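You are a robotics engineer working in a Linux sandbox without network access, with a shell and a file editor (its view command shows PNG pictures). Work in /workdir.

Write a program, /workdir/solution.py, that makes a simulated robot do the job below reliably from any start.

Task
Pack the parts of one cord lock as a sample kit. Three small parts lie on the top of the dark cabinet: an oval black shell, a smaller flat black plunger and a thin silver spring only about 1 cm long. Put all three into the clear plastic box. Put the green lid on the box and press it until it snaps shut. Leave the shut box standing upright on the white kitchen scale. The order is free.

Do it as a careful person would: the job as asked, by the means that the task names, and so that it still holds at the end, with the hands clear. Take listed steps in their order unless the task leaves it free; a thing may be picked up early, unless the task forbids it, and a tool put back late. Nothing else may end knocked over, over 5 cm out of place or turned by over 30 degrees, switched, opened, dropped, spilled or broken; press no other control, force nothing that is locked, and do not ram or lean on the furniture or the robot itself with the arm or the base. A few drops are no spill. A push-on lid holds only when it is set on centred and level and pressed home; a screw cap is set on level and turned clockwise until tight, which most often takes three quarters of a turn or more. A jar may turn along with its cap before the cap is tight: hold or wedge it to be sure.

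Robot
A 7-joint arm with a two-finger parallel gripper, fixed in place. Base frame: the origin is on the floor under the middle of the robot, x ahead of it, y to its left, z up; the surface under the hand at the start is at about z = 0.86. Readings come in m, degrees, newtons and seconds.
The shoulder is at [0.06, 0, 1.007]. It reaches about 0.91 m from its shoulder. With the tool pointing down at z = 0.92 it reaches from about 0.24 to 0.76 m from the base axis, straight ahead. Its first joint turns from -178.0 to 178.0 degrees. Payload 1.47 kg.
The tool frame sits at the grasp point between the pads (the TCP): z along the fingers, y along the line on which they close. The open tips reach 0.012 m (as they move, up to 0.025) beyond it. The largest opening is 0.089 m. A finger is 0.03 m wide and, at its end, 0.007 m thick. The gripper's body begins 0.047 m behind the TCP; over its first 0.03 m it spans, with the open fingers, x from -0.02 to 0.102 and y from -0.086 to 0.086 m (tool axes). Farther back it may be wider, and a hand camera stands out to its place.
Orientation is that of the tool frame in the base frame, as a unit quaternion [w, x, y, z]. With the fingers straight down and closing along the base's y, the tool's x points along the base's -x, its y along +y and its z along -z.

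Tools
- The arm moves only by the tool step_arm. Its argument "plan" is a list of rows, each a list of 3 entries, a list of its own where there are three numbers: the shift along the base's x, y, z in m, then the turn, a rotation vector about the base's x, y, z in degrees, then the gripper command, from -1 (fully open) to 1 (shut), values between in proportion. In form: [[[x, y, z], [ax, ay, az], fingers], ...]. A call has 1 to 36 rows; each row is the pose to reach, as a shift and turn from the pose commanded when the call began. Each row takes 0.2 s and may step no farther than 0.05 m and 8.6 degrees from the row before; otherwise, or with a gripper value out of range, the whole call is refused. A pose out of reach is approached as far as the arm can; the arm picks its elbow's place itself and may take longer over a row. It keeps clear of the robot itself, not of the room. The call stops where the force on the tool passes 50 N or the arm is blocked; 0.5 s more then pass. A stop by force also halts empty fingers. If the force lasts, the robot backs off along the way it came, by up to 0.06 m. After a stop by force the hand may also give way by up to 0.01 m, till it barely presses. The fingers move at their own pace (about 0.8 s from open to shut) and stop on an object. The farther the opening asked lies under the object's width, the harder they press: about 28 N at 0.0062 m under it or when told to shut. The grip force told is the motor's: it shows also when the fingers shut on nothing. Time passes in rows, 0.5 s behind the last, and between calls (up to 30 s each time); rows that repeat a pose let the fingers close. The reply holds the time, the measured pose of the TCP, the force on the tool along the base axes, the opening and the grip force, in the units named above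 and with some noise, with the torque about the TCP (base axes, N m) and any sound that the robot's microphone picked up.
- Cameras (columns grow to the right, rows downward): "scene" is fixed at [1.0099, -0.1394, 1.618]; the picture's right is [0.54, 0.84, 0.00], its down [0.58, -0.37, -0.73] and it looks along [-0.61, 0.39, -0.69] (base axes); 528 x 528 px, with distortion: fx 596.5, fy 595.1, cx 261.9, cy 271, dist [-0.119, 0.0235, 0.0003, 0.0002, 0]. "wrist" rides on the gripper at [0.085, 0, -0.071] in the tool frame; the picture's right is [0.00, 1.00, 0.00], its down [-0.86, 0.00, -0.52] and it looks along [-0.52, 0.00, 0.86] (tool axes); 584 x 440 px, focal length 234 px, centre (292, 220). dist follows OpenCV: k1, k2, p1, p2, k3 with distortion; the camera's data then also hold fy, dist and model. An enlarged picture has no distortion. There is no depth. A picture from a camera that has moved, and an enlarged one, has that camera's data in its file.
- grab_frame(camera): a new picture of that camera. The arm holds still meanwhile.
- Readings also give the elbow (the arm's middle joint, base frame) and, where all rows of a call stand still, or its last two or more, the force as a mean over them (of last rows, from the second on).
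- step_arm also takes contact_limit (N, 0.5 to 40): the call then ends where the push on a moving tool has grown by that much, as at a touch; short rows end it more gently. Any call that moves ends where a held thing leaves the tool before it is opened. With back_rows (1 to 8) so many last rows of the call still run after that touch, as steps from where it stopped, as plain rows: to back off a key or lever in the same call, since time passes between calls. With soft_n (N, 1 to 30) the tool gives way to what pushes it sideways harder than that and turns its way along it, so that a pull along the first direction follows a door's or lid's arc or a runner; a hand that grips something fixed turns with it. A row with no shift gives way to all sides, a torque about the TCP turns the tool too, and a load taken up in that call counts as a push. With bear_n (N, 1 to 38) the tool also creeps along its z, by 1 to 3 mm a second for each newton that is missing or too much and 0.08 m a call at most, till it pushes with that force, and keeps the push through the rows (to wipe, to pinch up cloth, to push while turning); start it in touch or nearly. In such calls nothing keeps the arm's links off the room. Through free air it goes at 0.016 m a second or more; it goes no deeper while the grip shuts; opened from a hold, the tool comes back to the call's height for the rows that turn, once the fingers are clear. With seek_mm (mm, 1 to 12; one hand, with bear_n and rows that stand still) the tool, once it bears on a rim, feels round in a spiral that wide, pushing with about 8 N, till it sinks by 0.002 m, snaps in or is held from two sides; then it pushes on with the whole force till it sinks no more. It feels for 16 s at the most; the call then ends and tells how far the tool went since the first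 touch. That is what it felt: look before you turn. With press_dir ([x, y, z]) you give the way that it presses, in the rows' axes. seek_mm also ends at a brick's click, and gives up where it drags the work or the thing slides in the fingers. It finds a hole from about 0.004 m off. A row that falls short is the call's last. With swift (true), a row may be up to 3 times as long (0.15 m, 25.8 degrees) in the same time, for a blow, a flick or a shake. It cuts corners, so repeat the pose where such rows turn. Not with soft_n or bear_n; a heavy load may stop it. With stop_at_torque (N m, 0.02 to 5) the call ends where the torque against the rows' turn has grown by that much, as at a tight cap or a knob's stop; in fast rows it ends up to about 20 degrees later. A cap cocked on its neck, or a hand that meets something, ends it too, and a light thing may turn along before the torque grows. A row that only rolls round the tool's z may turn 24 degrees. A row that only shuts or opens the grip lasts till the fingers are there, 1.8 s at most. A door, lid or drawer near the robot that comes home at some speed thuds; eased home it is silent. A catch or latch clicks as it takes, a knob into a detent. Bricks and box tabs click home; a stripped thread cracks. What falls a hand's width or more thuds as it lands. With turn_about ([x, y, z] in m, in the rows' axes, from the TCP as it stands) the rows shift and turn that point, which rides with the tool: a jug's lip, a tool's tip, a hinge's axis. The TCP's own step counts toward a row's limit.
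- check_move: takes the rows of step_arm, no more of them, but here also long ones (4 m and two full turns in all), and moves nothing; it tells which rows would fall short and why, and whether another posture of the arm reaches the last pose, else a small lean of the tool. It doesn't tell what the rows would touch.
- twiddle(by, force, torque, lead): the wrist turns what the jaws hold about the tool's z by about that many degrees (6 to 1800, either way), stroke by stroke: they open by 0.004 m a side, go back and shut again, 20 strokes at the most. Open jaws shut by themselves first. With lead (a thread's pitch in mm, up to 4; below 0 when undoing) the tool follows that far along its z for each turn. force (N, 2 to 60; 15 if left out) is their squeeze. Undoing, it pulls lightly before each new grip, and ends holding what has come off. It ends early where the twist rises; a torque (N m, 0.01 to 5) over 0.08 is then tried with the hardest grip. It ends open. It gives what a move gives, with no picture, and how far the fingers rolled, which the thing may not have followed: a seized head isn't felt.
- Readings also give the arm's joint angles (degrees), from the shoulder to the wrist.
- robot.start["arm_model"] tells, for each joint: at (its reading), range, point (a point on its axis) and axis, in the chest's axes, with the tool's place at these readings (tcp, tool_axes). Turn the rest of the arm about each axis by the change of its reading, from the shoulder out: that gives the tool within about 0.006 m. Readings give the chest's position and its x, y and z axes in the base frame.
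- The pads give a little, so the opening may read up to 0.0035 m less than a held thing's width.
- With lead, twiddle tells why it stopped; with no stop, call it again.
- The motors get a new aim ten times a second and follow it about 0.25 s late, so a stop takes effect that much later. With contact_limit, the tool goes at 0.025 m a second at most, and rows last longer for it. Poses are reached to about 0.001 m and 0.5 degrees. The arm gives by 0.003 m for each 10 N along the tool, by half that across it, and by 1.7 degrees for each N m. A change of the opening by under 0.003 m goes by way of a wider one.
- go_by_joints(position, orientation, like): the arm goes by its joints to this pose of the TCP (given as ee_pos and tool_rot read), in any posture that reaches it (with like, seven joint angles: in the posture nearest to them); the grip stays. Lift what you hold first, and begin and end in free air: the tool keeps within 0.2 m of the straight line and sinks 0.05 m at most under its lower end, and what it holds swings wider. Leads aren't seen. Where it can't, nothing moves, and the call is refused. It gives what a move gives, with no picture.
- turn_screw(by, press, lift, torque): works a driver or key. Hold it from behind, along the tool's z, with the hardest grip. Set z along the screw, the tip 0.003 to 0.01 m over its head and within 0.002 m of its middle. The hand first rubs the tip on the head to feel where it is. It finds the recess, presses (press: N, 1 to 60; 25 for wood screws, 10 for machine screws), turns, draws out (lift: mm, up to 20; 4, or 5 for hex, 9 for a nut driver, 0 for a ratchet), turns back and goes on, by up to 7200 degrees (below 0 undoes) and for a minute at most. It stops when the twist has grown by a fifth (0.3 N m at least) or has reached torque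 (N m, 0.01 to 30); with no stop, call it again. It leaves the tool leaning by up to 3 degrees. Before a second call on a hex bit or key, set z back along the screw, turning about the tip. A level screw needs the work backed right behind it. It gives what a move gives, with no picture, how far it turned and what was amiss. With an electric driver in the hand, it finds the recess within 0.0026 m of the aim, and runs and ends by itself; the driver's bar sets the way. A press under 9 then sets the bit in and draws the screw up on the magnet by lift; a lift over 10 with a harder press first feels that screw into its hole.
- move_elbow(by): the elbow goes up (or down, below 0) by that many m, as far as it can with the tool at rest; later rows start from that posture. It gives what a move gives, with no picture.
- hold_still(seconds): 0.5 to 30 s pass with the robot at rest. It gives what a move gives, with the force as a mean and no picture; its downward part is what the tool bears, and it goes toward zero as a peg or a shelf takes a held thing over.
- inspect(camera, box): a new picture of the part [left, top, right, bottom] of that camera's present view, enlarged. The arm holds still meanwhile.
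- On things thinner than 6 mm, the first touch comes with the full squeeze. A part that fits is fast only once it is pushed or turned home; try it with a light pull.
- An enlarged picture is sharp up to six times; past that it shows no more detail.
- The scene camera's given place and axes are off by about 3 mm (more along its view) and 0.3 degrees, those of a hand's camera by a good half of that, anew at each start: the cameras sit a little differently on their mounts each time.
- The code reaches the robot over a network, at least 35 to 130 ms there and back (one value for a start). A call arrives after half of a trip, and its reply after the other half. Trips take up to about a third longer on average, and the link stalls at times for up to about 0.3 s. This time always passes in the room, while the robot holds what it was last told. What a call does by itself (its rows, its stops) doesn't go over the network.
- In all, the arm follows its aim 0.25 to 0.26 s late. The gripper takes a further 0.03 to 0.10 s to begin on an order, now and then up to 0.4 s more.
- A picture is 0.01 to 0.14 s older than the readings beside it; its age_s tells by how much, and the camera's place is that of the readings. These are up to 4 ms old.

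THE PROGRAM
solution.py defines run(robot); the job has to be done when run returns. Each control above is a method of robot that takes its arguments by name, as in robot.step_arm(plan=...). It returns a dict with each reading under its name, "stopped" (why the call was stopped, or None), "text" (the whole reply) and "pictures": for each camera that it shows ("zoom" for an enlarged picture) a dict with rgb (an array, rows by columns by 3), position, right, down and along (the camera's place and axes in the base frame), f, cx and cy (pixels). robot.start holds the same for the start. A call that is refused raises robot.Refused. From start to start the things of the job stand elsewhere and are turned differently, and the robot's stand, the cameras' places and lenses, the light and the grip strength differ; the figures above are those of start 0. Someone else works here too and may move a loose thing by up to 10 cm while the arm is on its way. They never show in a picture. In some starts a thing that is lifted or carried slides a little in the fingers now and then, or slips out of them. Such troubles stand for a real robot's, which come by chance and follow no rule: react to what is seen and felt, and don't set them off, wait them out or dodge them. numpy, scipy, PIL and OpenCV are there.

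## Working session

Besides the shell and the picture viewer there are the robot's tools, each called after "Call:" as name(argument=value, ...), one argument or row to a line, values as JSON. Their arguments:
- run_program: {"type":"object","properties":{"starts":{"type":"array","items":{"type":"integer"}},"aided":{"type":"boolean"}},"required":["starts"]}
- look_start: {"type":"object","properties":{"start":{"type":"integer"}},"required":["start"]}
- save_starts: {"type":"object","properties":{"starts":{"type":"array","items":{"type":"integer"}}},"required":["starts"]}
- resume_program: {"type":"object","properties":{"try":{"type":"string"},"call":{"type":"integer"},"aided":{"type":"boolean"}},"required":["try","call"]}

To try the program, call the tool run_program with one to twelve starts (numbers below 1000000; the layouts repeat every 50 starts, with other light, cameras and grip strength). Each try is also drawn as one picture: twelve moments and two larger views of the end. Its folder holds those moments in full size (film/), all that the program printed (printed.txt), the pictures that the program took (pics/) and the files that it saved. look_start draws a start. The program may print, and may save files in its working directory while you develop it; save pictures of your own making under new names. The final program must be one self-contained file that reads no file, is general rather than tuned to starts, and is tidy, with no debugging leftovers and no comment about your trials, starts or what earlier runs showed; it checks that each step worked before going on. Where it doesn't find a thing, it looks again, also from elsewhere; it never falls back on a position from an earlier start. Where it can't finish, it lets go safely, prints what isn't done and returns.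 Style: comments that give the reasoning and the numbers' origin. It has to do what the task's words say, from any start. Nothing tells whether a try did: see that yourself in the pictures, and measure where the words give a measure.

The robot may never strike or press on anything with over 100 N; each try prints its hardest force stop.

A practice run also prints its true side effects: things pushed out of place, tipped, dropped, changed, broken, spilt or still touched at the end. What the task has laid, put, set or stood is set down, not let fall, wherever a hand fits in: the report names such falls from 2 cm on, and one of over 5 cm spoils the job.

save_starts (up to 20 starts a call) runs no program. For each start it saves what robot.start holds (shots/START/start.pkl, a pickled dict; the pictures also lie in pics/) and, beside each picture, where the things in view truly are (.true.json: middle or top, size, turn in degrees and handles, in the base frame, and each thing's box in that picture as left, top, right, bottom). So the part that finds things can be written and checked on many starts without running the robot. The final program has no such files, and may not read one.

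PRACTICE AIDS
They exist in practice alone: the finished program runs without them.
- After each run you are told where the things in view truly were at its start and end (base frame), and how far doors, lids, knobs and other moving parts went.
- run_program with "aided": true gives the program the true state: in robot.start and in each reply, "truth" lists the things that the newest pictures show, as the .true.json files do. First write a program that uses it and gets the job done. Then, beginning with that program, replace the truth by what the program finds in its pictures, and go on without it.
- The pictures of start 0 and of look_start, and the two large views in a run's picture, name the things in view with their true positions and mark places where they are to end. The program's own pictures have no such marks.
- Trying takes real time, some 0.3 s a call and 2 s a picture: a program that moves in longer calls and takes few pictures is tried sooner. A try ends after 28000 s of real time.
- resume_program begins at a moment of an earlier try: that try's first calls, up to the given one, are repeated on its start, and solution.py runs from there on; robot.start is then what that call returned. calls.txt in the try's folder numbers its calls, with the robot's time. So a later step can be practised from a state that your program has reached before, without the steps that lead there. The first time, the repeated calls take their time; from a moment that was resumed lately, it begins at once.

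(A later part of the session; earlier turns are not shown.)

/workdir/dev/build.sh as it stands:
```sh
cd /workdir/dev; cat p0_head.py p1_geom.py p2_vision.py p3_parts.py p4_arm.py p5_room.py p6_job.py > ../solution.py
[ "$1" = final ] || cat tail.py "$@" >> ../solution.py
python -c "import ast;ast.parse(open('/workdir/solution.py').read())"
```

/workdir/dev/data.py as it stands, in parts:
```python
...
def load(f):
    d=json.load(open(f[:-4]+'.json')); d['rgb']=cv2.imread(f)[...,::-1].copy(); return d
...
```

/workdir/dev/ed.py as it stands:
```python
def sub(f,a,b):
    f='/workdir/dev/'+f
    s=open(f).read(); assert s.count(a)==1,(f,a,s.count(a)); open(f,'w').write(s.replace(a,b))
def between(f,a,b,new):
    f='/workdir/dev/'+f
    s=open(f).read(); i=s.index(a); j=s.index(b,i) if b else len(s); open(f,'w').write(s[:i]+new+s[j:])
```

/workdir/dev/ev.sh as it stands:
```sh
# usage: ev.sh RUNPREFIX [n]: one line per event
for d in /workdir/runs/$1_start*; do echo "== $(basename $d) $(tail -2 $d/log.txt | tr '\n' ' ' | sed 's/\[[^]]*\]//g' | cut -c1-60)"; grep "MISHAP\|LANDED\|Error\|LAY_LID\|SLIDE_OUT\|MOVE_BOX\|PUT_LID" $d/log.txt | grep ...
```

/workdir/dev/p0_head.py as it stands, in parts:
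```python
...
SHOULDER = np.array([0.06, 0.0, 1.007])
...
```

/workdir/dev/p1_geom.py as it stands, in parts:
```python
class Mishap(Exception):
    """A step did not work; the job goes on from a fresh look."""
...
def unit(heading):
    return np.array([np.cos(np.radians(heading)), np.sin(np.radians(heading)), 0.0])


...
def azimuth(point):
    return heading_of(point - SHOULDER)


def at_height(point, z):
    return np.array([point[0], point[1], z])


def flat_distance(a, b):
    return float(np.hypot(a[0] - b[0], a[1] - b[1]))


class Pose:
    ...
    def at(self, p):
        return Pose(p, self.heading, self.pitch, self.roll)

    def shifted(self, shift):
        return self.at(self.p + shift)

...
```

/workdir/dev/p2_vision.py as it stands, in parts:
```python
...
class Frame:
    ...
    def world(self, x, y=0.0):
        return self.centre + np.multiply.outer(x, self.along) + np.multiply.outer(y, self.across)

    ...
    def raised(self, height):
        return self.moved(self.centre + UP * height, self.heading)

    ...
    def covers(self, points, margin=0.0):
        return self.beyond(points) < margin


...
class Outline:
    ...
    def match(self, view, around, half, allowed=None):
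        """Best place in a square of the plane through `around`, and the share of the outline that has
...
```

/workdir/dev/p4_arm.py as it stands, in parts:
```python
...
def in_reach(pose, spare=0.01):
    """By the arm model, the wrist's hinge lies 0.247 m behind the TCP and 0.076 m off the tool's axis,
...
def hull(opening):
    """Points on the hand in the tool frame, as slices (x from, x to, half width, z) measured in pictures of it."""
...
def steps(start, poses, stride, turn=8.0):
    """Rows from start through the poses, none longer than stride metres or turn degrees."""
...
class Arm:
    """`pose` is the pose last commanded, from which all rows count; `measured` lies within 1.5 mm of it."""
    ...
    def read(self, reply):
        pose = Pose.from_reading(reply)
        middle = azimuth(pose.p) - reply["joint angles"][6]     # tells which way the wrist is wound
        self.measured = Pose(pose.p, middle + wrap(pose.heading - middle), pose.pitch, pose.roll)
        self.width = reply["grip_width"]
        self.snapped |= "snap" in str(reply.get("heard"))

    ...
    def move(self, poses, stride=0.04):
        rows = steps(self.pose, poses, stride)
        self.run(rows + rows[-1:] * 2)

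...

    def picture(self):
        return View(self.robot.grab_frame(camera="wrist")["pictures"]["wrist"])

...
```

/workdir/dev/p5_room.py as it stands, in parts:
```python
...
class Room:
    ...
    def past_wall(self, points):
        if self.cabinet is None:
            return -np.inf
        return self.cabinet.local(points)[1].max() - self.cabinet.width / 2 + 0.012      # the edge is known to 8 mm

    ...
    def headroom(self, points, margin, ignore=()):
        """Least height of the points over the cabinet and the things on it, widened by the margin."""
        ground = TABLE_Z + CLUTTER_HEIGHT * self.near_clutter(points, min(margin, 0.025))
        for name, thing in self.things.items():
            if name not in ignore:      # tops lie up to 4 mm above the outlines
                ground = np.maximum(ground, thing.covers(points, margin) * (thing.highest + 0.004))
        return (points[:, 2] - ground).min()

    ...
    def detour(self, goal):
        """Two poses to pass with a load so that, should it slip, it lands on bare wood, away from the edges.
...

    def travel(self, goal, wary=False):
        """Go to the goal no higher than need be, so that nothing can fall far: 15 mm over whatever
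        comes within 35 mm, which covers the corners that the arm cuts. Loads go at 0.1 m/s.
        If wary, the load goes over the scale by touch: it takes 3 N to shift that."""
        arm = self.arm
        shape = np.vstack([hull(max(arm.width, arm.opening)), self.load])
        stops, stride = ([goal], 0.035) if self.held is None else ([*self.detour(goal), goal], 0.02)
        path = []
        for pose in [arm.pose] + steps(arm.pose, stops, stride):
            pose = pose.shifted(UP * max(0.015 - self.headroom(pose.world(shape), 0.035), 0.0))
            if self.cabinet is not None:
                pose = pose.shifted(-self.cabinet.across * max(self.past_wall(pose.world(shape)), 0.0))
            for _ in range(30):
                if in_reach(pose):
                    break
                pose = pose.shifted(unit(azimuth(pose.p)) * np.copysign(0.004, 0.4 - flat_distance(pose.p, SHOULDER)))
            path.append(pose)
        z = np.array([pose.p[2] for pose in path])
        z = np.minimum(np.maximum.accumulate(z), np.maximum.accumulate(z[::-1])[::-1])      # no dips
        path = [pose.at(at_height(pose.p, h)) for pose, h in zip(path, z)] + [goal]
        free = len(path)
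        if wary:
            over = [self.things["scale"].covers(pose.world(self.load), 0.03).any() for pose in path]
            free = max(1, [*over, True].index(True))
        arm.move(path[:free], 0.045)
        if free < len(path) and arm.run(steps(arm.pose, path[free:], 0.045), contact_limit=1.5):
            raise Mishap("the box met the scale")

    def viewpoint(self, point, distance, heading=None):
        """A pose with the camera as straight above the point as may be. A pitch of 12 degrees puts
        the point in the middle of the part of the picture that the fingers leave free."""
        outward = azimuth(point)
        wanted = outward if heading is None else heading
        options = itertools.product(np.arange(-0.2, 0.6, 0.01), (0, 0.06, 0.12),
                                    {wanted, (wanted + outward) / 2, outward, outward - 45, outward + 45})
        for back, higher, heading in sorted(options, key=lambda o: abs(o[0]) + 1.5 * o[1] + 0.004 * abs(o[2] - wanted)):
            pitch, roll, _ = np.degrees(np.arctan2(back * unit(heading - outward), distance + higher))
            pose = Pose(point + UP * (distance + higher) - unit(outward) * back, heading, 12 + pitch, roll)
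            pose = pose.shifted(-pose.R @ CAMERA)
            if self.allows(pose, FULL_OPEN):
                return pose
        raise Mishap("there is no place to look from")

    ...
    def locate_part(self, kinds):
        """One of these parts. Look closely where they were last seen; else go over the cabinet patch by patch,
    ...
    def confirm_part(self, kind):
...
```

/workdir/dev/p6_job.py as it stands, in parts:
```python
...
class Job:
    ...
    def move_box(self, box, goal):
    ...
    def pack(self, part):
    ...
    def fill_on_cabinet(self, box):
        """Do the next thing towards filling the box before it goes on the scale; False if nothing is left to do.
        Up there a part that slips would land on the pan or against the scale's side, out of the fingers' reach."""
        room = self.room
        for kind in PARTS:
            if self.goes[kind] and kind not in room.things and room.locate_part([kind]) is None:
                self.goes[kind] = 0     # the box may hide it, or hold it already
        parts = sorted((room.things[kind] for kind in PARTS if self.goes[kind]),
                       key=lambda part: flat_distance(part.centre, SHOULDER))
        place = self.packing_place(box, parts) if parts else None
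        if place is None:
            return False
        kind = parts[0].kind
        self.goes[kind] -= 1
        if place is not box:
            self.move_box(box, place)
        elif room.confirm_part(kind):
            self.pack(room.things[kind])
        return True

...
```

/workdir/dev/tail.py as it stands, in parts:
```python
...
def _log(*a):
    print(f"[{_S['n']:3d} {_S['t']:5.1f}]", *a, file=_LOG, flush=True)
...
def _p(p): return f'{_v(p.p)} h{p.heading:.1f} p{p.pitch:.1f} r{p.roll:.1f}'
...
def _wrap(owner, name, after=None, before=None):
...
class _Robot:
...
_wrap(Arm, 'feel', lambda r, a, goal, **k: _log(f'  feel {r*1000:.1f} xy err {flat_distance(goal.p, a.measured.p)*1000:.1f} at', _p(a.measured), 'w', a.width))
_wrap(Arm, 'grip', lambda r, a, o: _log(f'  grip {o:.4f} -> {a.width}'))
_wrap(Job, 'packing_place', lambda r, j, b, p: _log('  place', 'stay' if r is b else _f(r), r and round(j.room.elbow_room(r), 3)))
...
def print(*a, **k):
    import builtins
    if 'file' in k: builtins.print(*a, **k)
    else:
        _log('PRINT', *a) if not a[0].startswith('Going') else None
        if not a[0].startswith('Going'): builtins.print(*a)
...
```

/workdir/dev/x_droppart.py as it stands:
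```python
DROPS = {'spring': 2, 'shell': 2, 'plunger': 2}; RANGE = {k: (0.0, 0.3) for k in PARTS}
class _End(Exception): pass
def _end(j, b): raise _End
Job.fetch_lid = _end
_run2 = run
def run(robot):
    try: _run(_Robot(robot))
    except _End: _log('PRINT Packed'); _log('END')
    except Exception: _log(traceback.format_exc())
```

Call:
run_program(
  starts=[72,15,25],
  aided=true,
)

```text
start 72: the program ran to its end; ended at 703 s after 341 calls; force stops 0; side effects: none; picture: runs/052_start72/film.png
truly, at the start (base frame, m): cord lock shell middle [0.727, 0.456, 0.863], turned -6.0 degrees; spare lidded box middle [0.583, 0.61, 0.89], turned 58.0 degrees; cord lock plunger middle [0.411, 0.246, 0.862], turned 28.0 degrees; kitchen scale pan top [0.398, 0.558, 0.878], turned 0.0 degrees; kitchen scale tare button middle [0.453, 0.454, 0.879], slid to -0.0 (shut 0.0, open 0.002); kitchen scale middle [0.398, 0.54, 0.869], turned 0.0 degrees
truly, at the end (base frame, m): cord lock shell middle [0.39, 0.523, 0.885], turned -162.0 degrees; spare lidded box middle [0.402, 0.533, 0.908], turned 0.0 degrees; cord lock plunger middle [0.426, 0.536, 0.884], turned 90.0 degrees; small spring middle [0.465, 0.542, 0.883], turned -129.0 degrees; kitchen scale pan top [0.398, 0.558, 0.878], turned 0.0 degrees; kitchen scale middle [0.398, 0.54, 0.869], turned 0.0 degrees; kitchen scale tare button middle [0.453, 0.454, 0.879], slid to -0.0 (shut 0.0, open 0.002); left cabinet drawer middle [0.376, 0.332, 0.735], slid to 0.0 (shut 0.0, open 0.32); lid middle [0.708, 0.25, 0.878], turned 90.0 degrees; middle cabinet drawer middle [0.67, 0.332, 0.735], slid to 0.0 (shut 0.0, open 0.32)
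truly, parts that move: kitchen scale tare button slides from 0 (shut) to 2 (open) mm: -0 at the start, -0 to -0 on the way, -0 at the end; left cabinet drawer slides from 0 (shut) to 320 (open) mm: 0 at the start, 0 to 0 on the way, 0 at the end; middle cabinet drawer slides from 0 (shut) to 320 (open) mm: 0 at the start, 0 to 0 on the way, 0 at the end; right cabinet drawer slides from 0 (shut) to 320 (open) mm: 0 at the start, 0 to 0 on the way, 0 at the end

start 15: the program ran to its end; ended at 641 s after 334 calls; force stops 0; side effects: none; picture: runs/052_start15/film.png
truly, at the start (base frame, m): cord lock shell middle [0.513, 0.243, 0.863], turned 162.0 degrees; spare lidded box middle [0.602, 0.602, 0.89], turned 177.0 degrees; cord lock plunger middle [0.428, 0.346, 0.862], turned -32.0 degrees; kitchen scale pan top [0.398, 0.608, 0.878], turned 0.0 degrees; kitchen scale tare button middle [0.453, 0.504, 0.879], slid to -0.0 (shut 0.0, open 0.002); kitchen scale middle [0.398, 0.59, 0.869], turned 0.0 degrees; lid middle [0.708, 0.3, 0.878], turned 90.0 degrees
truly, at the end (base frame, m): cord lock shell middle [0.588, 0.307, 0.863], turned 67.0 degrees; spare lidded box middle [0.473, 0.584, 0.908], turned -180.0 degrees; cord lock plunger middle [0.5, 0.575, 0.884], turned -86.0 degrees; small spring middle [0.473, 0.616, 0.883], turned 101.0 degrees; kitchen scale pan top [0.398, 0.608, 0.878], turned 0.0 degrees; kitchen scale tare button middle [0.453, 0.504, 0.879], slid to -0.0 (shut 0.0, open 0.002); kitchen scale middle [0.398, 0.59, 0.869], turned 0.0 degrees; lid middle [0.708, 0.3, 0.878], turned 90.0 degrees
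truly, parts that move: kitchen scale tare button slides from 0 (shut) to 2 (open) mm: -0 at the start, -0 to -0 on the way, -0 at the end; left cabinet drawer slides from 0 (shut) to 320 (open) mm: 0 at the start, 0 to 0 on the way, 0 at the end; middle cabinet drawer slides from 0 (shut) to 320 (open) mm: 0 at the start, 0 to 0 on the way, 0 at the end; right cabinet drawer slides from 0 (shut) to 320 (open) mm: 0 at the start, 0 to 0 on the way, 0 at the end
Not done: the spring was not seen in the box; the shell was not seen in the box; the plunger was not seen in the box; the lid is not shut; the box is not on the scale.

start 25: the program ran to its end; ended at 630 s after 283 calls; force stops 0; side effects: none; picture: runs/052_start25/film.png
truly, at the start (base frame, m): cord lock shell middle [0.594, 0.579, 0.863], turned -112.0 degrees; spare lidded box middle [0.483, 0.65, 0.89], turned 97.0 degrees; cord lock plunger middle [0.306, 0.359, 0.862], turned -70.0 degrees; kitchen scale pan top [0.32, 0.646, 0.878], turned 0.0 degrees; kitchen scale tare button middle [0.375, 0.542, 0.879], slid to -0.0 (shut 0.0, open 0.002); kitchen scale middle [0.32, 0.628, 0.869], turned 0.0 degrees
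truly, at the end (base frame, m): cord lock shell middle [0.295, 0.632, 0.89], turned -90.0 degrees; spare lidded box middle [0.321, 0.625, 0.908], turned 0.0 degrees; cord lock plunger middle [0.339, 0.644, 0.884], turned 118.0 degrees; small spring middle [0.324, 0.6, 0.883], turned 128.0 degrees; kitchen scale pan top [0.32, 0.646, 0.878], turned 0.0 degrees; kitchen scale tare button middle [0.375, 0.542, 0.879], slid to -0.0 (shut 0.0, open 0.002); kitchen scale middle [0.32, 0.628, 0.869], turned 0.0 degrees; left cabinet drawer middle [0.376, 0.382, 0.735], slid to 0.0 (shut 0.0, open 0.32); lid middle [0.63, 0.338, 0.878], turned 90.0 degrees
truly, parts that move: kitchen scale tare button slides from 0 (shut) to 2 (open) mm: -0 at the start, -0 to -0 on the way, -0 at the end; left cabinet drawer slides from 0 (shut) to 320 (open) mm: 0 at the start, 0 to 0 on the way, 0 at the end; middle cabinet drawer slides from 0 (shut) to 320 (open) mm: 0 at the start, 0 to 0 on the way, 0 at the end; right cabinet drawer slides from 0 (shut) to 320 (open) mm: 0 at the start, 0 to 0 on the way, 0 at the end
```

```bash
cd /workdir/dev && bash ev.sh 052 1500; grep -v "match\|refine\|parts *$\|TRUTH" ../runs/052_start15/log.txt | cut -c1-150 | awk -F'[][]' '$2+0>=100' | tail -75
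```

```text
== 052_start15    grip 0.0100 -> 0.0103  PRINT Not done: the spring was not
17 MOVE_BOX ; 38 vplunger tilt 0 [ 85. -214.]; 62 vshell tilt 180 [ 188. -302.]; 124 vplunger tilt 0 [ 116. -205.]; 162 SLIDE_OUT spring; 178 vspring tilt 90 [ 112. -161.]; 202 vspring tilt 90 [ 154. -197.]; 257 MOVE_BOX ; 274 ! nohold box; (+13 repeats)
== 052_start25  PRINT Packed  END 
31 MOVE_BOX ; 52 vplunger tilt 0 [ 91. -212.]; 127 ! nohold spring; 141 vspring tilt 90 [ 106. -277.]; 197 MOVE_BOX ; 217 vshell tilt 180 [255. -48.]; 239 vshell tilt 90 [ 139. -132.]; 269 MOVE_BOX ; (+1 repeats)
== 052_start72  PRINT Packed  END 
29 MOVE_BOX ; 50 vplunger tilt 180 [ 173. -161.]; 89 vspring tilt 0 [ 9. -257.]; 153 vplunger tilt 180 [ 28. -223.]; 227 vshell tilt 180 [ 148. -266.]; 251 vshell tilt 180 [ -50. -269.]; 308 MOVE_BOX ; (+1 repeats)
[207 434.2]   place stay 0.061
[221 458.2]   parts [shell (0.5879,0.3080,0.8630) h61.5 21.6x13.7 err along 0.8 across 0.6 yaw -5.5 t]
[257 520.0] MOVE_BOX 
[259 524.3]   CHECK box
[261 529.2]   grip 0.0000 -> 0.0072
[264 541.0]   travel off (0.3988,0.5454,0.9770) h0.4 p0.0 r-6.0 (0.4782,0.5471,0.9802) h0.1 p-0.2 r-5.7
[266 545.3]   feel -inf xy err 77.4 at (0.4760,0.5510,0.9685) h0.0 p-0.6 r-5.2 w 0.0072
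[267 546.7]   grip 0.0300 -> 0.0299
[270 551.8]   CHECK scale
[270 551.8] MOVE_BOX 
[271 555.0]   travel off (0.4720,0.5379,0.9967) h0.6 p0.0 r-6.0 (0.4660,0.5383,1.0221) h9.9 p2.3 r-4.8
[272 555.0]   CHECK box
[274 558.3]   grip 0.0000 -> 0.0
[274 558.3] MISHAP the fingers do not hold the box
[274 558.3] LET_GO 
[275 559.7]   grip 0.0100 -> 0.0101
[277 563.1]   travel off (0.4322,0.5301,1.1209) h54.9 p12.0 r0.0 (0.4421,0.5355,1.0961) h43.4 p9.0 r-1.0
[278 563.1]   CHECK scale
[278 563.1] MOVE_BOX 
[280 569.6]   travel off (0.4723,0.5378,0.9967) h180.7 p0.0 r6.0 (0.4706,0.5375,1.0080) h166.1 p1.1 r4.8
[281 569.6]   CHECK box
[283 572.5]   grip 0.0000 -> 0.0002
[283 572.5] MISHAP the fingers do not hold the box
[283 572.5] LET_GO 
[284 573.9]   grip 0.0102 -> 0.0102
[286 578.7]   travel off (0.4324,0.5301,1.1209) h54.9 p12.0 r0.0 (0.4416,0.5340,1.1016) h76.3 p9.7 r0.8
[287 578.7]   CHECK scale
[287 578.7] MOVE_BOX 
[288 580.7]   travel off (0.4536,0.5382,0.9880) h0.6 p20.0 r-6.0 (0.4435,0.5349,1.0986) h73.3 p9.5 r0.3
[289 580.7]   CHECK box
[291 583.4]   grip 0.0000 -> 0.0003
[291 583.4] MISHAP the fingers do not hold the box
[291 583.4] LET_GO 
[292 584.8]   grip 0.0103 -> 0.0099
[294 587.6]   travel off (0.3756,0.2981,1.2552) h43.4 p31.2 r0.0 (0.4440,0.5289,1.1110) h69.9 p10.3 r-0.2
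[295 587.6] cabinet (0.6700,0.4900,0.8600) h0.8 920.0x520.0
[296 589.6]   travel off (0.4854,0.2309,1.2552) h28.5 p31.2 r0.0 (0.4452,0.5268,1.1124) h69.5 p10.3 r-0.2
[298 590.7]   travel off (0.3578,0.3816,1.2552) h52.0 p31.2 r0.0 (0.4444,0.5262,1.1145) h69.5 p10.2 r-0.2
[299 590.7] cabinet (0.6700,0.4850,0.8600) h-0.2 920.0x520.0
[299 590.7] clutter 0.92 0 []
[300 592.9]   travel off (0.3644,0.5305,1.1509) h60.2 p12.0 r0.0 (0.4363,0.5277,1.1194) h68.5 p10.3 r-0.2
[303 594.1]   CHECK scale
[303 594.1] MOVE_BOX 
[304 597.9]   travel off (0.4719,0.5379,0.9967) h0.6 p0.0 r-6.0 (0.4663,0.5368,1.0227) h13.3 p1.9 r-4.6
[305 597.9]   CHECK box
[307 600.8]   grip 0.0000 -> 0.0
[307 600.8] MISHAP the fingers do not hold the box
[307 600.8] LET_GO 
[308 602.2]   grip 0.0100 -> 0.0098
[310 605.4]   travel off (0.4321,0.5301,1.1209) h54.9 p12.0 r0.0 (0.4410,0.5351,1.1008) h45.8 p9.4 r-0.8
[311 605.4]   CHECK scale
[311 605.4] MOVE_BOX 
[313 609.2]   CHECK box
[315 613.0]   grip 0.0000 -> 0.0
[315 613.0] MISHAP the fingers do not hold the box
[315 613.0] LET_GO 
[316 614.4]   grip 0.0100 -> 0.0101
[318 618.6]   travel off (0.4325,0.5300,1.1209) h54.9 p12.0 r0.0 (0.4437,0.5325,1.1014) h45.7 p9.3 r-0.9
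[319 618.6]   CHECK scale
[319 618.6] MOVE_BOX 
[320 621.2]   travel off (0.4525,0.5379,0.9967) h0.7 p0.0 r-6.0 (0.4492,0.5367,1.0561) h26.4 p5.2 r-2.7
[321 621.2]   CHECK box
[323 624.2]   grip 0.0000 -> 0.0001
[323 624.2] MISHAP the fingers do not hold the box
[323 624.2] LET_GO 
[324 625.6]   grip 0.0101 -> 0.0101
[326 628.6]   travel off (0.4325,0.5303,1.1209) h54.9 p12.0 r0.0 (0.4396,0.5347,1.0991) h44.1 p9.0 r-0.4
[327 628.6]   CHECK scale
[327 628.6] MOVE_BOX 
[330 635.3]   CHECK box
[332 638.2]   grip 0.0000 -> 0.0
[332 638.2] MISHAP the fingers do not hold the box
[332 638.2] LET_GO 
[333 639.6]   grip 0.0100 -> 0.0103
[334 640.8] PRINT Not done: the spring was not seen in the box; the shell was not seen in the box; the plunger was not seen in the box; the lid is not
```

```bash
cd /workdir/dev && cut -c1-170 ../runs/052_start15/log.txt | awk -F'[][]' '($2+0>=205 && $2+0<=226) || ($2+0>=58 && $2+0<=72)' | grep -v match | head -50; sed -n 260,266p ../runs/052_start15/calls.txt | cut -c1-200; ls ../runs/052_start15 ../runs/052_start15/film
```

```text
[ 58 139.1]   grip 0.0000 -> 0.015
[ 60 142.9] INJECT shell 0.039 before goal, z 0.9654
[ 62 142.9] LANDED shell [0.588, 0.307, 0.863] yaw 67.0 tilt 180 from pan [ 188. -302.]
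[ 62 142.9] MISHAP the arm stopped in row 0: the held thing left the tool
[ 62 142.9] LET_GO 
[ 63 147.1] MISHAP the fingers do not hold the load
[ 64 148.5]   grip 0.0100 -> 0.0101
[ 67 154.4]   refine box 1.00 (0.5782,0.3997,0.9211) h63.2 162.0x90.0  err along 2.0 across 1.9 yaw 0.2 tilt 0 z [0.86, 0.921]
[ 67 154.4]   place stay 0.061
[ 69 161.7]   parts
[ 71 164.4]   refine box 1.00 (0.5782,0.3997,0.9209) h63.2 162.0x90.0  err along 2.0 across 1.9 yaw 0.2 tilt 0 z [0.86, 0.921]
[207 434.2]   refine box 1.00 (0.5780,0.3996,0.9212) h63.2 162.0x90.0  err along 1.8 across 2.1 yaw 0.2 tilt 0 z [0.86, 0.921]
[207 434.2]   place stay 0.061
[209 438.1]   parts
[211 440.6]   refine box 1.00 (0.5781,0.3997,0.9210) h63.2 162.0x90.0  err along 2.0 across 2.0 yaw 0.2 tilt 0 z [0.86, 0.921]
[213 444.2]   parts
[215 447.4]   parts
[217 450.7]   parts
[219 453.8]   parts
[221 458.2]   parts [shell (0.5879,0.3080,0.8630) h61.5 21.6x13.7 err along 0.8 across 0.6 yaw -5.5 t]
[223 461.5]   parts
[225 466.0]   parts
260 527.4 s step_arm
261 529.2 s step_arm
262 530.6 s step_arm
263 532.6 s step_arm
264 541.0 s step_arm
265 541.9 s step_arm
266 545.3 s step_arm
../runs/052_start15:
calls.txt
film
film.png
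log.txt
pics
printed.txt
solution.py

../runs/052_start15/film:
00_0s.png
01_28s.png
02_76s.png
03_99s.png
04_128s.png
05_162s.png
06_230s.png
07_278s.png
08_349s.png
09_423s.png
10_557s.png
11_641s.png
```

View /workdir/runs/052_start15/film.png

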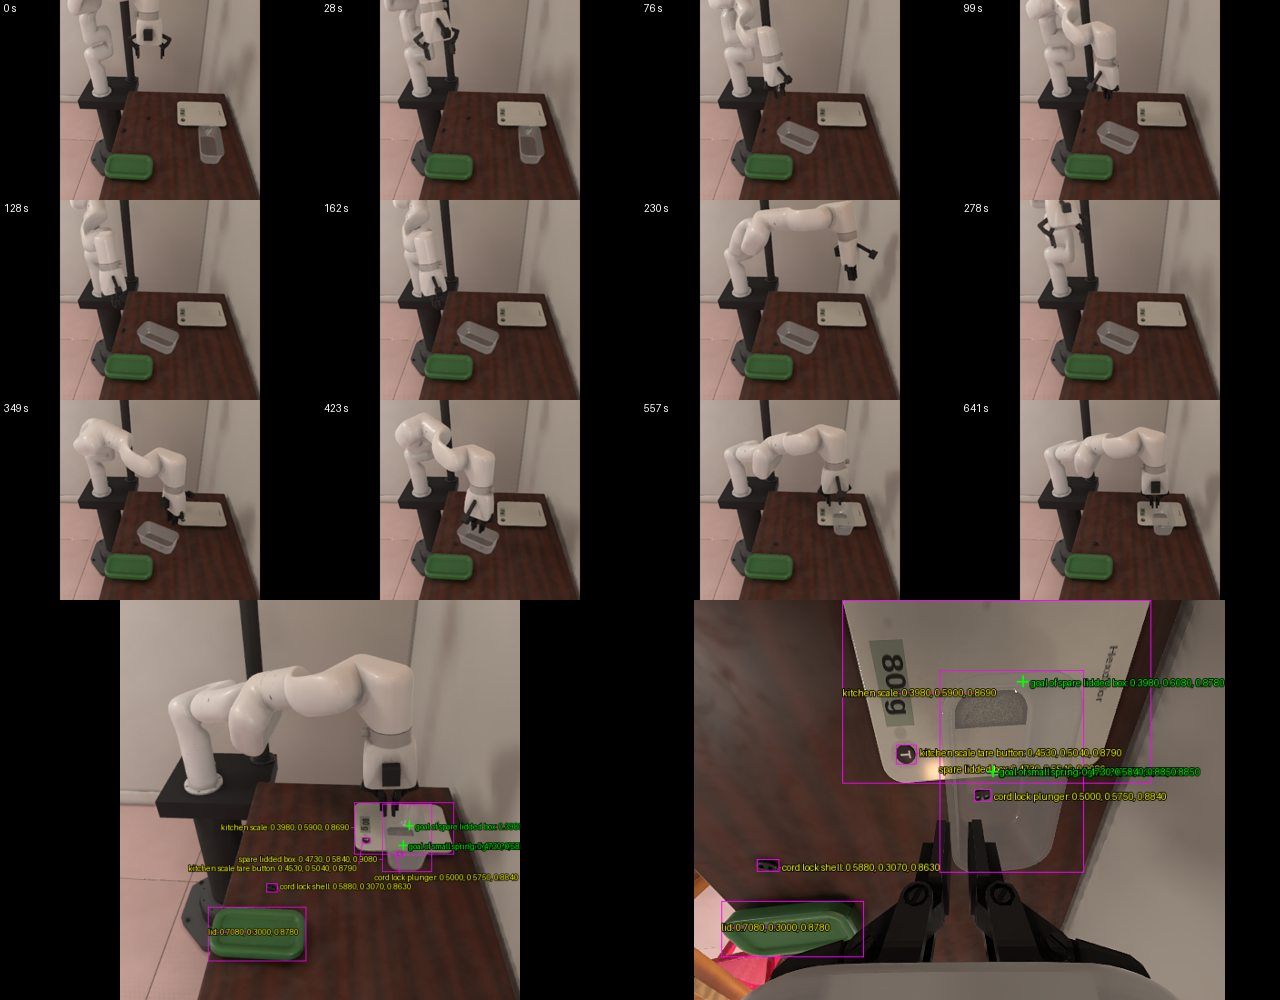

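```bash
cd /workdir && cat > solution.py <<'E'
import numpy as np
def run(robot):
    s=robot.start
    print(s['joint angles'], s['elbow'], s['ee_pos'], s['text'][:600])
    print([j['range'] for j in s['arm_model']['joints']] if 'arm_model' in s else list(s))
    r=robot.move_elbow(by=0.1); print(r['joint angles'], r['elbow'], r['ee_pos'], r['text'][:300])
    r=robot.move_elbow(by=0.2); print(r['joint angles'], r['elbow'], r['ee_pos'])
E
python - <<'E'
import pickle
s=pickle.load(open('/workdir/shots/15/start.pkl','rb')); m=s['arm_model']; print(s['joint angles'], s['elbow']); print(m)
E
```

```text
[49.2, -0.8, 0.8, 87.8, 0.0, 93.0, -129.9] [0.0899, 0.0404, 1.3055]
{'at': [49.23, -0.77, 0.83, 87.78, 0.01, 92.98, -129.94], 'range': [[-175.0, 175.0], [-116.0, 118.0], [-175.0, 175.0], [-3.0, 181.0], [-175.0, 175.0], [-95.0, 178.0], [-175.0, 175.0]], 'point': [[0.06, 0.0, 0.0], [0.06, 0.0, 0.0], [0.0574, -0.003, 0.293], [0.0911, 0.0373, 0.2937], [0.3081, 0.2964, 0.3889], [0.3081, 0.2964, 0.3889], [0.3569, 0.3547, 0.2919]], 'axis': [[0.0, 0.0, 1.0], [-0.7574, 0.653, 0.0], [-0.0087, -0.0101, 0.9999], [-0.7667, 0.642, -0.0002], [0.6411, 0.7657, 0.0521], [-0.7667, 0.642, -0.0001], [0.0001, 0.0, -1.0]], 'slides': [False, False, False, False, False, False, False], 'tcp': [0.3569, 0.3547, 0.1421], 'tool_axes': [[-1.0, 0.0, -0.0001], [0.0, 1.0, 0.0], [0.0001, 0.0, -1.0]]}
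```

Call:
resume_program(
  try="052_start15",
  call=264,
)

```text
start 15: the program crashed; ended at 541 s after 0 calls; force stops 0; side effects: box is still touched; picture: runs/053_start15/film.png
truly, at the start (base frame, m): cord lock shell middle [0.513, 0.243, 0.863], turned 162.0 degrees; spare lidded box middle [0.602, 0.602, 0.89], turned 177.0 degrees; cord lock plunger middle [0.428, 0.346, 0.862], turned -32.0 degrees; kitchen scale pan top [0.398, 0.608, 0.878], turned 0.0 degrees; kitchen scale tare button middle [0.453, 0.504, 0.879], slid to -0.0 (shut 0.0, open 0.002); kitchen scale middle [0.398, 0.59, 0.869], turned 0.0 degrees; lid middle [0.708, 0.3, 0.878], turned 90.0 degrees
truly, at the end (base frame, m): cord lock shell middle [0.588, 0.307, 0.863], turned 67.0 degrees; spare lidded box middle [0.475, 0.589, 0.945], turned -180.0 degrees; cord lock plunger middle [0.502, 0.574, 0.921], turned -86.0 degrees; small spring middle [0.475, 0.618, 0.92], turned -111.0 degrees; kitchen scale tare button middle [0.453, 0.504, 0.879], slid to -0.0 (shut 0.0, open 0.002); kitchen scale middle [0.398, 0.59, 0.869], turned 0.0 degrees; lid middle [0.708, 0.3, 0.878], turned 90.0 degrees
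truly, parts that move: kitchen scale tare button slides from 0 (shut) to 2 (open) mm: -0 at the start, -0 to -0 on the way, -0 at the end
[52.1, 74.5, 12.1, -3.8, -8.5, 104.9, 52.3] [0.2327, 0.238, 1.0348] [0.478, 0.5473, 0.9803] time: 541.0
ee_pos: [0.478, 0.5473, 0.9803]
tool_rot: [-0.05, 0.999, 0.001, -0.002]
wrist_force: [-0.5, -0.1, -0.2]
torque: [-0.04, 0.0, 0.0]
grip_width: 0.0071
grip_force: 27.9
joint angles: [52.1, 74.5, 12.1, -3.8, -8.5, 104.9, 52.3]
elbow: [0.2327, 0.238, 1.0348]
out of reach, approached as far as the arm can: row 13 (row 13: joint 4 at its end (1 is at the shoulder); short by 0.02 m and 0.0 degrees)
joints allow a turn about the tool's z of: [120.0, -220.0]
chest position: [0.0001, -0.0001, 1.0071]
chest axes: [[1.0, 0.0, 0.0], [0.0, 1.0, 0.0], [0.0, 0.0, 1.0]]
Traceback (most recent call last):
  File "solution.py", line 5, in run
    print([j['range'] for j in s['arm_model']['joints']] if 'arm_model' in s else list(s))
                               ~~~~~~~~~~~~~~^^^^^^^^^^
KeyError: 'joints'
```

```bash
cd /workdir && python - <<'E'
import re,glob,numpy as np
for f in sorted(glob.glob('runs/0[2-5]*_start*/log.txt')):
    big=[]
    for l in open(f):
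        m=re.match(r'\[ *(\d+).*travel off \(([^)]*)\).*\(([^)]*)\)',l)
        if m:
            d=np.linalg.norm(np.array(eval(m[2]))-eval(m[3]))
            if d>0.013: big.append((int(m[1]),round(d*1000)))
    if big: print(f[5:-8],big[:6])
E
cat > solution.py <<'E'
import numpy as np
def run(robot):
    s=robot.start
    print(s['joint angles'], s['elbow'], s['ee_pos'], list(s))
    r=robot.move_elbow(by=0.1); print(r['joint angles'], r['elbow'], r['ee_pos'], r['text'][-400:])
    j=list(r['joint angles']); j[1]-=20; j[3]=60
    r=robot.go_by_joints(position=r['ee_pos'],orientation=r['tool_rot'],like=j); print(r['joint angles'], r['elbow'], r['ee_pos'], r['time'])
E
```

```text
027_start1 [(319, 48), (327, 141), (333, 112), (337, 82)]
027_start3 [(129, 16), (139, 23), (145, 24), (147, 138), (153, 18), (155, 106)]
027_start6 [(149, 128), (179, 129), (187, 119), (194, 118), (201, 115), (208, 111)]
029_start12 [(118, 399), (292, 62), (294, 117)]
029_start4 [(293, 187)]
048_start29 [(63, 18)]
052_start15 [(264, 79), (271, 26), (277, 27), (286, 22), (288, 111), (294, 281)]
```

Call:
resume_program(
  try="052_start15",
  call=264,
)

```text
start 15: the program ran to its end; ended at 545 s after 2 calls; force stops 0; side effects: box is still touched; picture: runs/054_start15/film.png
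truly, at the start (base frame, m): cord lock shell middle [0.513, 0.243, 0.863], turned 162.0 degrees; spare lidded box middle [0.602, 0.602, 0.89], turned 177.0 degrees; cord lock plunger middle [0.428, 0.346, 0.862], turned -32.0 degrees; kitchen scale pan top [0.398, 0.608, 0.878], turned 0.0 degrees; kitchen scale tare button middle [0.453, 0.504, 0.879], slid to -0.0 (shut 0.0, open 0.002); kitchen scale middle [0.398, 0.59, 0.869], turned 0.0 degrees; lid middle [0.708, 0.3, 0.878], turned 90.0 degrees
truly, at the end (base frame, m): cord lock shell middle [0.588, 0.307, 0.863], turned 67.0 degrees; spare lidded box middle [0.477, 0.588, 0.949], turned 180.0 degrees; cord lock plunger middle [0.504, 0.573, 0.926], turned -86.0 degrees; small spring middle [0.477, 0.617, 0.924], turned -54.0 degrees; kitchen scale pan top [0.398, 0.608, 0.878], turned 0.0 degrees; kitchen scale tare button middle [0.453, 0.504, 0.879], slid to -0.0 (shut 0.0, open 0.002); kitchen scale middle [0.398, 0.59, 0.869], turned 0.0 degrees; lid middle [0.708, 0.3, 0.878], turned 90.0 degrees
truly, parts that move: kitchen scale tare button slides from 0 (shut) to 2 (open) mm: -0 at the start, -0 to -0 on the way, -0 at the end
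[52.0, 74.3, 12.1, -3.4, -8.5, 104.8, 52.2] [0.2337, 0.238, 1.0358] [0.4788, 0.5472, 0.9808] ['stopped', 'text', 'time', 'ee_pos', 'tool_rot', 'wrist_force', 'torque', 'grip_width', 'grip_force', 'joint angles', 'elbow', 'out of reach, approached as far as the arm can', "joints allow a turn about the tool's z of", 'chest position', 'chest axes', 'pictures', 'arm_model']
[55.2, 68.6, 112.5, -3.6, -109.9, 105.6, 52.7] [0.1725, 0.2454, 1.1322] [0.4788, 0.5471, 0.9806] time: 543.2
ee_pos: [0.4788, 0.5471, 0.9806]
tool_rot: [-0.05, 0.999, 0.001, -0.001]
wrist_force: [0.4, 0.0, -0.6]
torque: [-0.02, 0.01, 0.03]
grip_width: 0.0071
grip_force: 28.2
joint angles: [55.2, 68.6, 112.5, -3.6, -109.9, 105.6, 52.7]
elbow: [0.1725, 0.2454, 1.1322]
chest position: [0.0001, -0.0001, 1.0071]
chest axes: [[1.0, 0.0, 0.0], [0.0, 1.0, 0.0], [0.0, 0.0, 1.0]]
[26.8, 78.0, 112.4, 45.1, -95.5, 108.9, 73.5] [0.2898, 0.1704, 1.0877] [0.4793, 0.5465, 0.9807] 545.0
```

```bash
cd /workdir/dev && python - <<'E'
import sys; sys.path.insert(0,'/workdir/dev')
from ed import *
sub('p4_arm.py','''        self.width = reply["grip_width"]
''','''        self.reply, self.width = reply, reply["grip_width"]
''')
sub('p4_arm.py','''    def picture(self):''','''    def mend_posture(self):
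        """Stretched right out (23 degrees in the arm model), the elbow may come back bent the wrong way and meet
        its stop. Bending it over again swings the tool outwards by 20 mm at most. A low elbow is raised."""
        joints = np.array(self.reply["joint angles"])
        with contextlib.suppress(self.robot.Refused):
            if joints[3] < 23:
                like = joints + (23 - joints[3]) * np.array([0, -1, 0, 2, 0, -1, 0])
                self.read(self.robot.go_by_joints(position=self.reply["ee_pos"], orientation=self.reply["tool_rot"],
                                                  like=like.tolist()))
            self.read(self.robot.move_elbow(by=0.2))
        self.pose = self.measured

    def picture(self):''')
between('p5_room.py','''    def travel(self, goal, wary=False):''','''    def viewpoint(''','''    def bounded(self, pose, shape):
        """The nearest pose that is off the wall and in reach."""
        if self.cabinet is not None:
            pose = pose.shifted(-self.cabinet.across * max(self.past_wall(pose.world(shape)), 0.0))
        for _ in range(30):
            if in_reach(pose, 0.012):
                break
            pose = pose.shifted(unit(azimuth(pose.p)) * np.copysign(0.004, 0.4 - flat_distance(pose.p, SHOULDER)))
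        return pose

    def route(self, goal):
        """A way to the goal no higher than need be, so that nothing can fall far: 15 mm over whatever
        comes within 35 mm, which covers the corners that the arm cuts. Loads go at 0.1 m/s."""
        arm = self.arm
        shape = np.vstack([hull(max(arm.width, arm.opening)), self.load])
        stops, stride = ([goal], 0.035) if self.held is None else ([*self.detour(goal), goal], 0.02)
        path = [self.bounded(pose, shape) for pose in [arm.pose, *steps(arm.pose, stops, stride)]]
        z = np.array([pose.p[2] + max(0.015 - self.headroom(pose.world(shape), 0.035), 0.0) for pose in path])
        z = np.minimum(np.maximum.accumulate(z), np.maximum.accumulate(z[::-1])[::-1])      # no dips
        return [self.bounded(pose.at(at_height(pose.p, h)), shape) for pose, h in zip(path, z)] + [goal]

    def travel(self, goal, wary=False):
        """If wary, the load goes over the scale by touch: it takes 3 N to shift that."""
        arm = self.arm
        for _ in range(3):
            path = self.route(goal)
            over = [wary and self.things["scale"].covers(pose.world(self.load), 0.03).any() for pose in path]
            free = max(1, [*over, True].index(True))
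            arm.move(path[:free], 0.045)
            if free < len(path) and arm.run(steps(arm.pose, path[free:], 0.045), contact_limit=1.5):
                raise Mishap("the box met the scale")
            if np.linalg.norm(arm.measured.p - goal.p) < 0.012:
                return
            arm.mend_posture()
        raise Mishap("the arm fell short")

''')
sub('tail.py','''_wrap(Arm, 'grip',''','''_wrap(Arm, 'mend_posture', lambda r, a: _log('MENDED', a.reply['joint angles']), lambda a: _log('MENDING', a.reply['joint angles'], a.reply['text'].split('elbow')[1][:200].replace('\\n', ' ')))
_wrap(Arm, 'read', lambda r, a, reply: (reply['joint angles'][3] < 32 or abs(reply['joint angles'][2]) > 120) and _log('  JOINTS', reply['joint angles']))
_wrap(Arm, 'grip',''')
E
sed -i 's/MISHAP\\|LANDED/MISHAP\\|MENDING\\|LANDED/' ev.sh
cat > x_mend.py <<'E'
def run(robot):
    arm = Arm(_Robot(robot)); arm.opening = 0.0
    arm.mend_posture()
    goal = arm.pose.at([0.40, 0.545, 0.98]); arm.move([goal], 0.02)
    print('at', _p(arm.measured), arm.reply['joint angles'])
E
bash build.sh x_mend.py
```

```text
(no output)
```

Call:
resume_program(
  try="052_start15",
  call=264,
)

```text
start 15: the program ran to its end; ended at 545 s after 3 calls; force stops 0; side effects: box is still touched; picture: runs/055_start15/film.png
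truly, at the start (base frame, m): cord lock shell middle [0.513, 0.243, 0.863], turned 162.0 degrees; spare lidded box middle [0.602, 0.602, 0.89], turned 177.0 degrees; cord lock plunger middle [0.428, 0.346, 0.862], turned -32.0 degrees; kitchen scale pan top [0.398, 0.608, 0.878], turned 0.0 degrees; kitchen scale tare button middle [0.453, 0.504, 0.879], slid to -0.0 (shut 0.0, open 0.002); kitchen scale middle [0.398, 0.59, 0.869], turned 0.0 degrees; lid middle [0.708, 0.3, 0.878], turned 90.0 degrees
truly, at the end (base frame, m): cord lock shell middle [0.588, 0.307, 0.863], turned 67.0 degrees; spare lidded box middle [0.397, 0.587, 0.945], turned 180.0 degrees; cord lock plunger middle [0.424, 0.571, 0.92], turned -86.0 degrees; small spring middle [0.397, 0.614, 0.919], turned -111.0 degrees; kitchen scale pan top [0.398, 0.608, 0.878], turned 0.0 degrees; kitchen scale middle [0.398, 0.59, 0.869], turned 0.0 degrees; kitchen scale tare button middle [0.453, 0.504, 0.879], slid to -0.0 (shut 0.0, open 0.002); lid middle [0.708, 0.3, 0.878], turned 90.0 degrees
truly, parts that move: kitchen scale tare button slides from 0 (shut) to 2 (open) mm: -0 at the start, -0 to -0 on the way, -0 at the end
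at (0.4003,0.5446,0.9795) h0.0 p-0.2 r-5.7 [48.8, 31.3, 11.5, 73.9, -3.0, 70.6, 59.4]
```

```bash
cd /workdir/dev && cat ../runs/055_start15/log.txt | cut -c1-250; grep -v "match\|refine\|parts *$\|TRUTH" ../runs/052_start25/log.txt | cut -c1-150 | awk -F'[][]' '$2+0>=50 && $2+0<=130'; grep -v "match\|refine\|parts *$\|TRUTH" ../runs/052_start72/log.txt | grep "place\|PACK\|LANDED\|contents" | cut -c1-130
```

```text
[  0 541.0]   JOINTS [52.1, 74.5, 12.1, -3.8, -8.5, 104.9, 52.3]
[  0 541.0] MENDING [52.1, 74.5, 12.1, -3.8, -8.5, 104.9, 52.3] : [0.2327, 0.238, 1.0348] out of reach, approached as far as the arm can: row 13 (row 13: joint 4 at its end (1 is at the shoulder); short by 0.02 m and 0.0 degrees) joints allow a turn 
[  2 543.7] MENDED [46.5, 45.9, 10.1, 49.7, -3.7, 80.4, 53.8]
[  3 545.4] PRINT at (0.4003,0.5446,0.9795) h0.0 p-0.2 r-5.7 [48.8, 31.3, 11.5, 73.9, -3.0, 70.6, 59.4]
[ 50 125.1] INJECT plunger 0.007 before goal, z 0.9664
[ 52 125.1] LANDED plunger [0.414, 0.431, 0.866] yaw -154.0 tilt 0 from pan [  91. -212.]
[ 52 125.1] MISHAP the arm stopped in row 0: the held thing left the tool
[ 52 125.1] LET_GO 
[ 54 132.6] MISHAP the fingers do not hold the load
[ 55 134.1]   grip 0.0103 -> 0.01
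[ 60 143.2]   place (0.4030,0.3659,0.9200) h89.5 162.0x90.0 0.068
[ 60 143.2] MOVE_BOX 
[ 62 151.1]   CHECK box
[ 64 155.8]   grip 0.0000 -> 0.0072
[ 68 169.8]   feel -0.5 xy err 0.5 at (0.3610,0.3662,0.9235) h89.7 p-0.2 r6.4 w 0.0072
[ 69 171.4]   grip 0.0300 -> 0.0297
[ 72 176.3]   place stay 0.067
[ 80 191.9]   parts [spring (0.5468,0.3563,0.8630) h169.1 13.2x4.1 err along -0.9 across 0.5 yaw 0.1 t]
[ 84 199.1]   parts [spring (0.5447,0.3553,0.8630) h170.0 13.2x4.1 err along 1.0 across 1.9 yaw 1.0 ti]
[ 88 207.0]   parts [shell (0.5957,0.5772,0.8630) h67.2 23.2x15.5 err along -1.0 across -2.2 yaw -0.8]
[ 92 214.6]   parts [shell (0.5921,0.5791,0.8630) h72.2 23.4x16.3 err along -0.4 across 1.8 yaw 4.2 t]
[102 231.4]   parts [spring (0.5468,0.3551,0.8630) h168.9 12.9x3.7 err along -1.1 across 1.8 yaw -0.1 ]
[104 234.2]   parts [spring (0.5449,0.3573,0.8630) h168.6 13.9x4.2 err along 1.1 across -0.0 yaw -0.4 ]
[108 240.6]   parts [shell (0.5943,0.5793,0.8630) h69.3 23.6x15.8 err along 0.4 across -0.2 yaw 1.3 t]
[118 261.7]   parts [shell (0.5926,0.5783,0.8630) h68.5 23.0x16.0 err along -1.2 across 1.0 yaw 0.5 t]
[122 269.2]   place stay 0.067
[124 274.3]   parts [spring (0.5461,0.3559,0.8630) h168.6 13.3x3.8 err along -0.3 across 1.1 yaw -0.4 ]
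[124 274.3] PACK spring
[124 274.3]   part_grip (0.5461,0.3559,0.8850) h78.6 p0.0 r0.0 open 0.022 skew -90
[126 282.5]   feel 0.5 xy err 0.0 at (0.5461,0.3559,0.8855) h79.0 p-0.4 r-0.0 w 0.0222
[127 284.2]   grip 0.0000 -> 0.0
[127 284.2] MISHAP the fingers do not hold the spring
[127 284.2] LET_GO 
[128 285.6]   grip 0.0100 -> 0.0097
[ 29  51.3]   place (0.6327,0.4671,0.9200) h120.0 162.0x90.0 0.066
[ 41  88.7]   place stay 0.067
[ 43  95.7] PACK plunger
[ 50 110.1] LANDED plunger [0.572, 0.392, 0.862] yaw -19.0 tilt 180 from pan [ 173. -161.]
[ 55 123.4]   place stay 0.067
[ 69 151.4]   place (0.3592,0.2938,0.9200) h0.0 162.0x90.0 0.068
[ 80 184.6]   place stay 0.069
[ 82 190.7] PACK spring
[ 89 206.4] LANDED spring [0.408, 0.296, 0.865] yaw -130.0 tilt 0 from pan [   9. -257.]
[ 94 220.6]   place stay 0.069
[144 305.0]   place stay 0.069
[146 310.1] PACK plunger
[153 326.2] LANDED plunger [0.427, 0.33, 0.862] yaw 21.0 tilt 180 from pan [  28. -223.]
[166 353.6]   place stay 0.069
[218 443.7]   place stay 0.069
[220 447.4] PACK shell
[227 462.7] LANDED shell [0.548, 0.287, 0.863] yaw -64.0 tilt 180 from pan [ 148. -266.]
[232 477.8]   place stay 0.068
[242 495.9]   place stay 0.069
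[244 499.9] PACK shell
[251 515.9] LANDED shell [0.35, 0.284, 0.867] yaw -162.0 tilt 180 from pan [ -50. -269.]
[256 529.0]   place stay 0.068
[322 661.4] contents {'spring', 'shell'}
[328 671.7] PACK plunger
[341 702.6] contents {'spring', 'plunger', 'shell'}
```

```bash
cd /workdir/dev && python - <<'E'
import sys; sys.path.insert(0,'/workdir/dev')
from ed import *
sub('p6_job.py','''if self.goes[kind] and kind not in room.things and room.locate_part([kind]) is None:''','''if self.goes[kind] and room.locate_part([kind]) is None:''')
sub('p6_job.py','''        kind = parts[0].kind
        self.goes[kind] -= 1
        if place is not box:
            self.move_box(box, place)
        elif room.confirm_part(kind):
            self.pack(room.things[kind])
''','''        self.goes[parts[0].kind] -= 1
        if place is box:
            self.pack(parts[0])
        else:
            self.move_box(box, place)
''')
E
sed -n '/def fill_on_cabinet/,/def step/p' p6_job.py; sed -i "s/DROPS = {'spring': 2, 'shell': 2, 'plunger': 2}/DROPS = {'spring': 1, 'shell': 1, 'plunger': 1}/; s/^Job.fetch_lid = _end/# full job/" x_droppart.py; bash build.sh x_drop.py x_droppart.py
```

```text
    def fill_on_cabinet(self, box):
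        """Do the next thing towards filling the box before it goes on the scale; False if nothing is left to do.
        Up there a part that slips would land on the pan or against the scale's side, out of the fingers' reach."""
        room = self.room
        for kind in PARTS:
            if self.goes[kind] and room.locate_part([kind]) is None:
                self.goes[kind] = 0     # the box may hide it, or hold it already
        parts = sorted((room.things[kind] for kind in PARTS if self.goes[kind]),
                       key=lambda part: flat_distance(part.centre, SHOULDER))
        place = self.packing_place(box, parts) if parts else None
        if place is None:
            return False
        self.goes[parts[0].kind] -= 1
        if place is box:
            self.pack(parts[0])
        else:
            self.move_box(box, place)
        return True

    def step(self):
```

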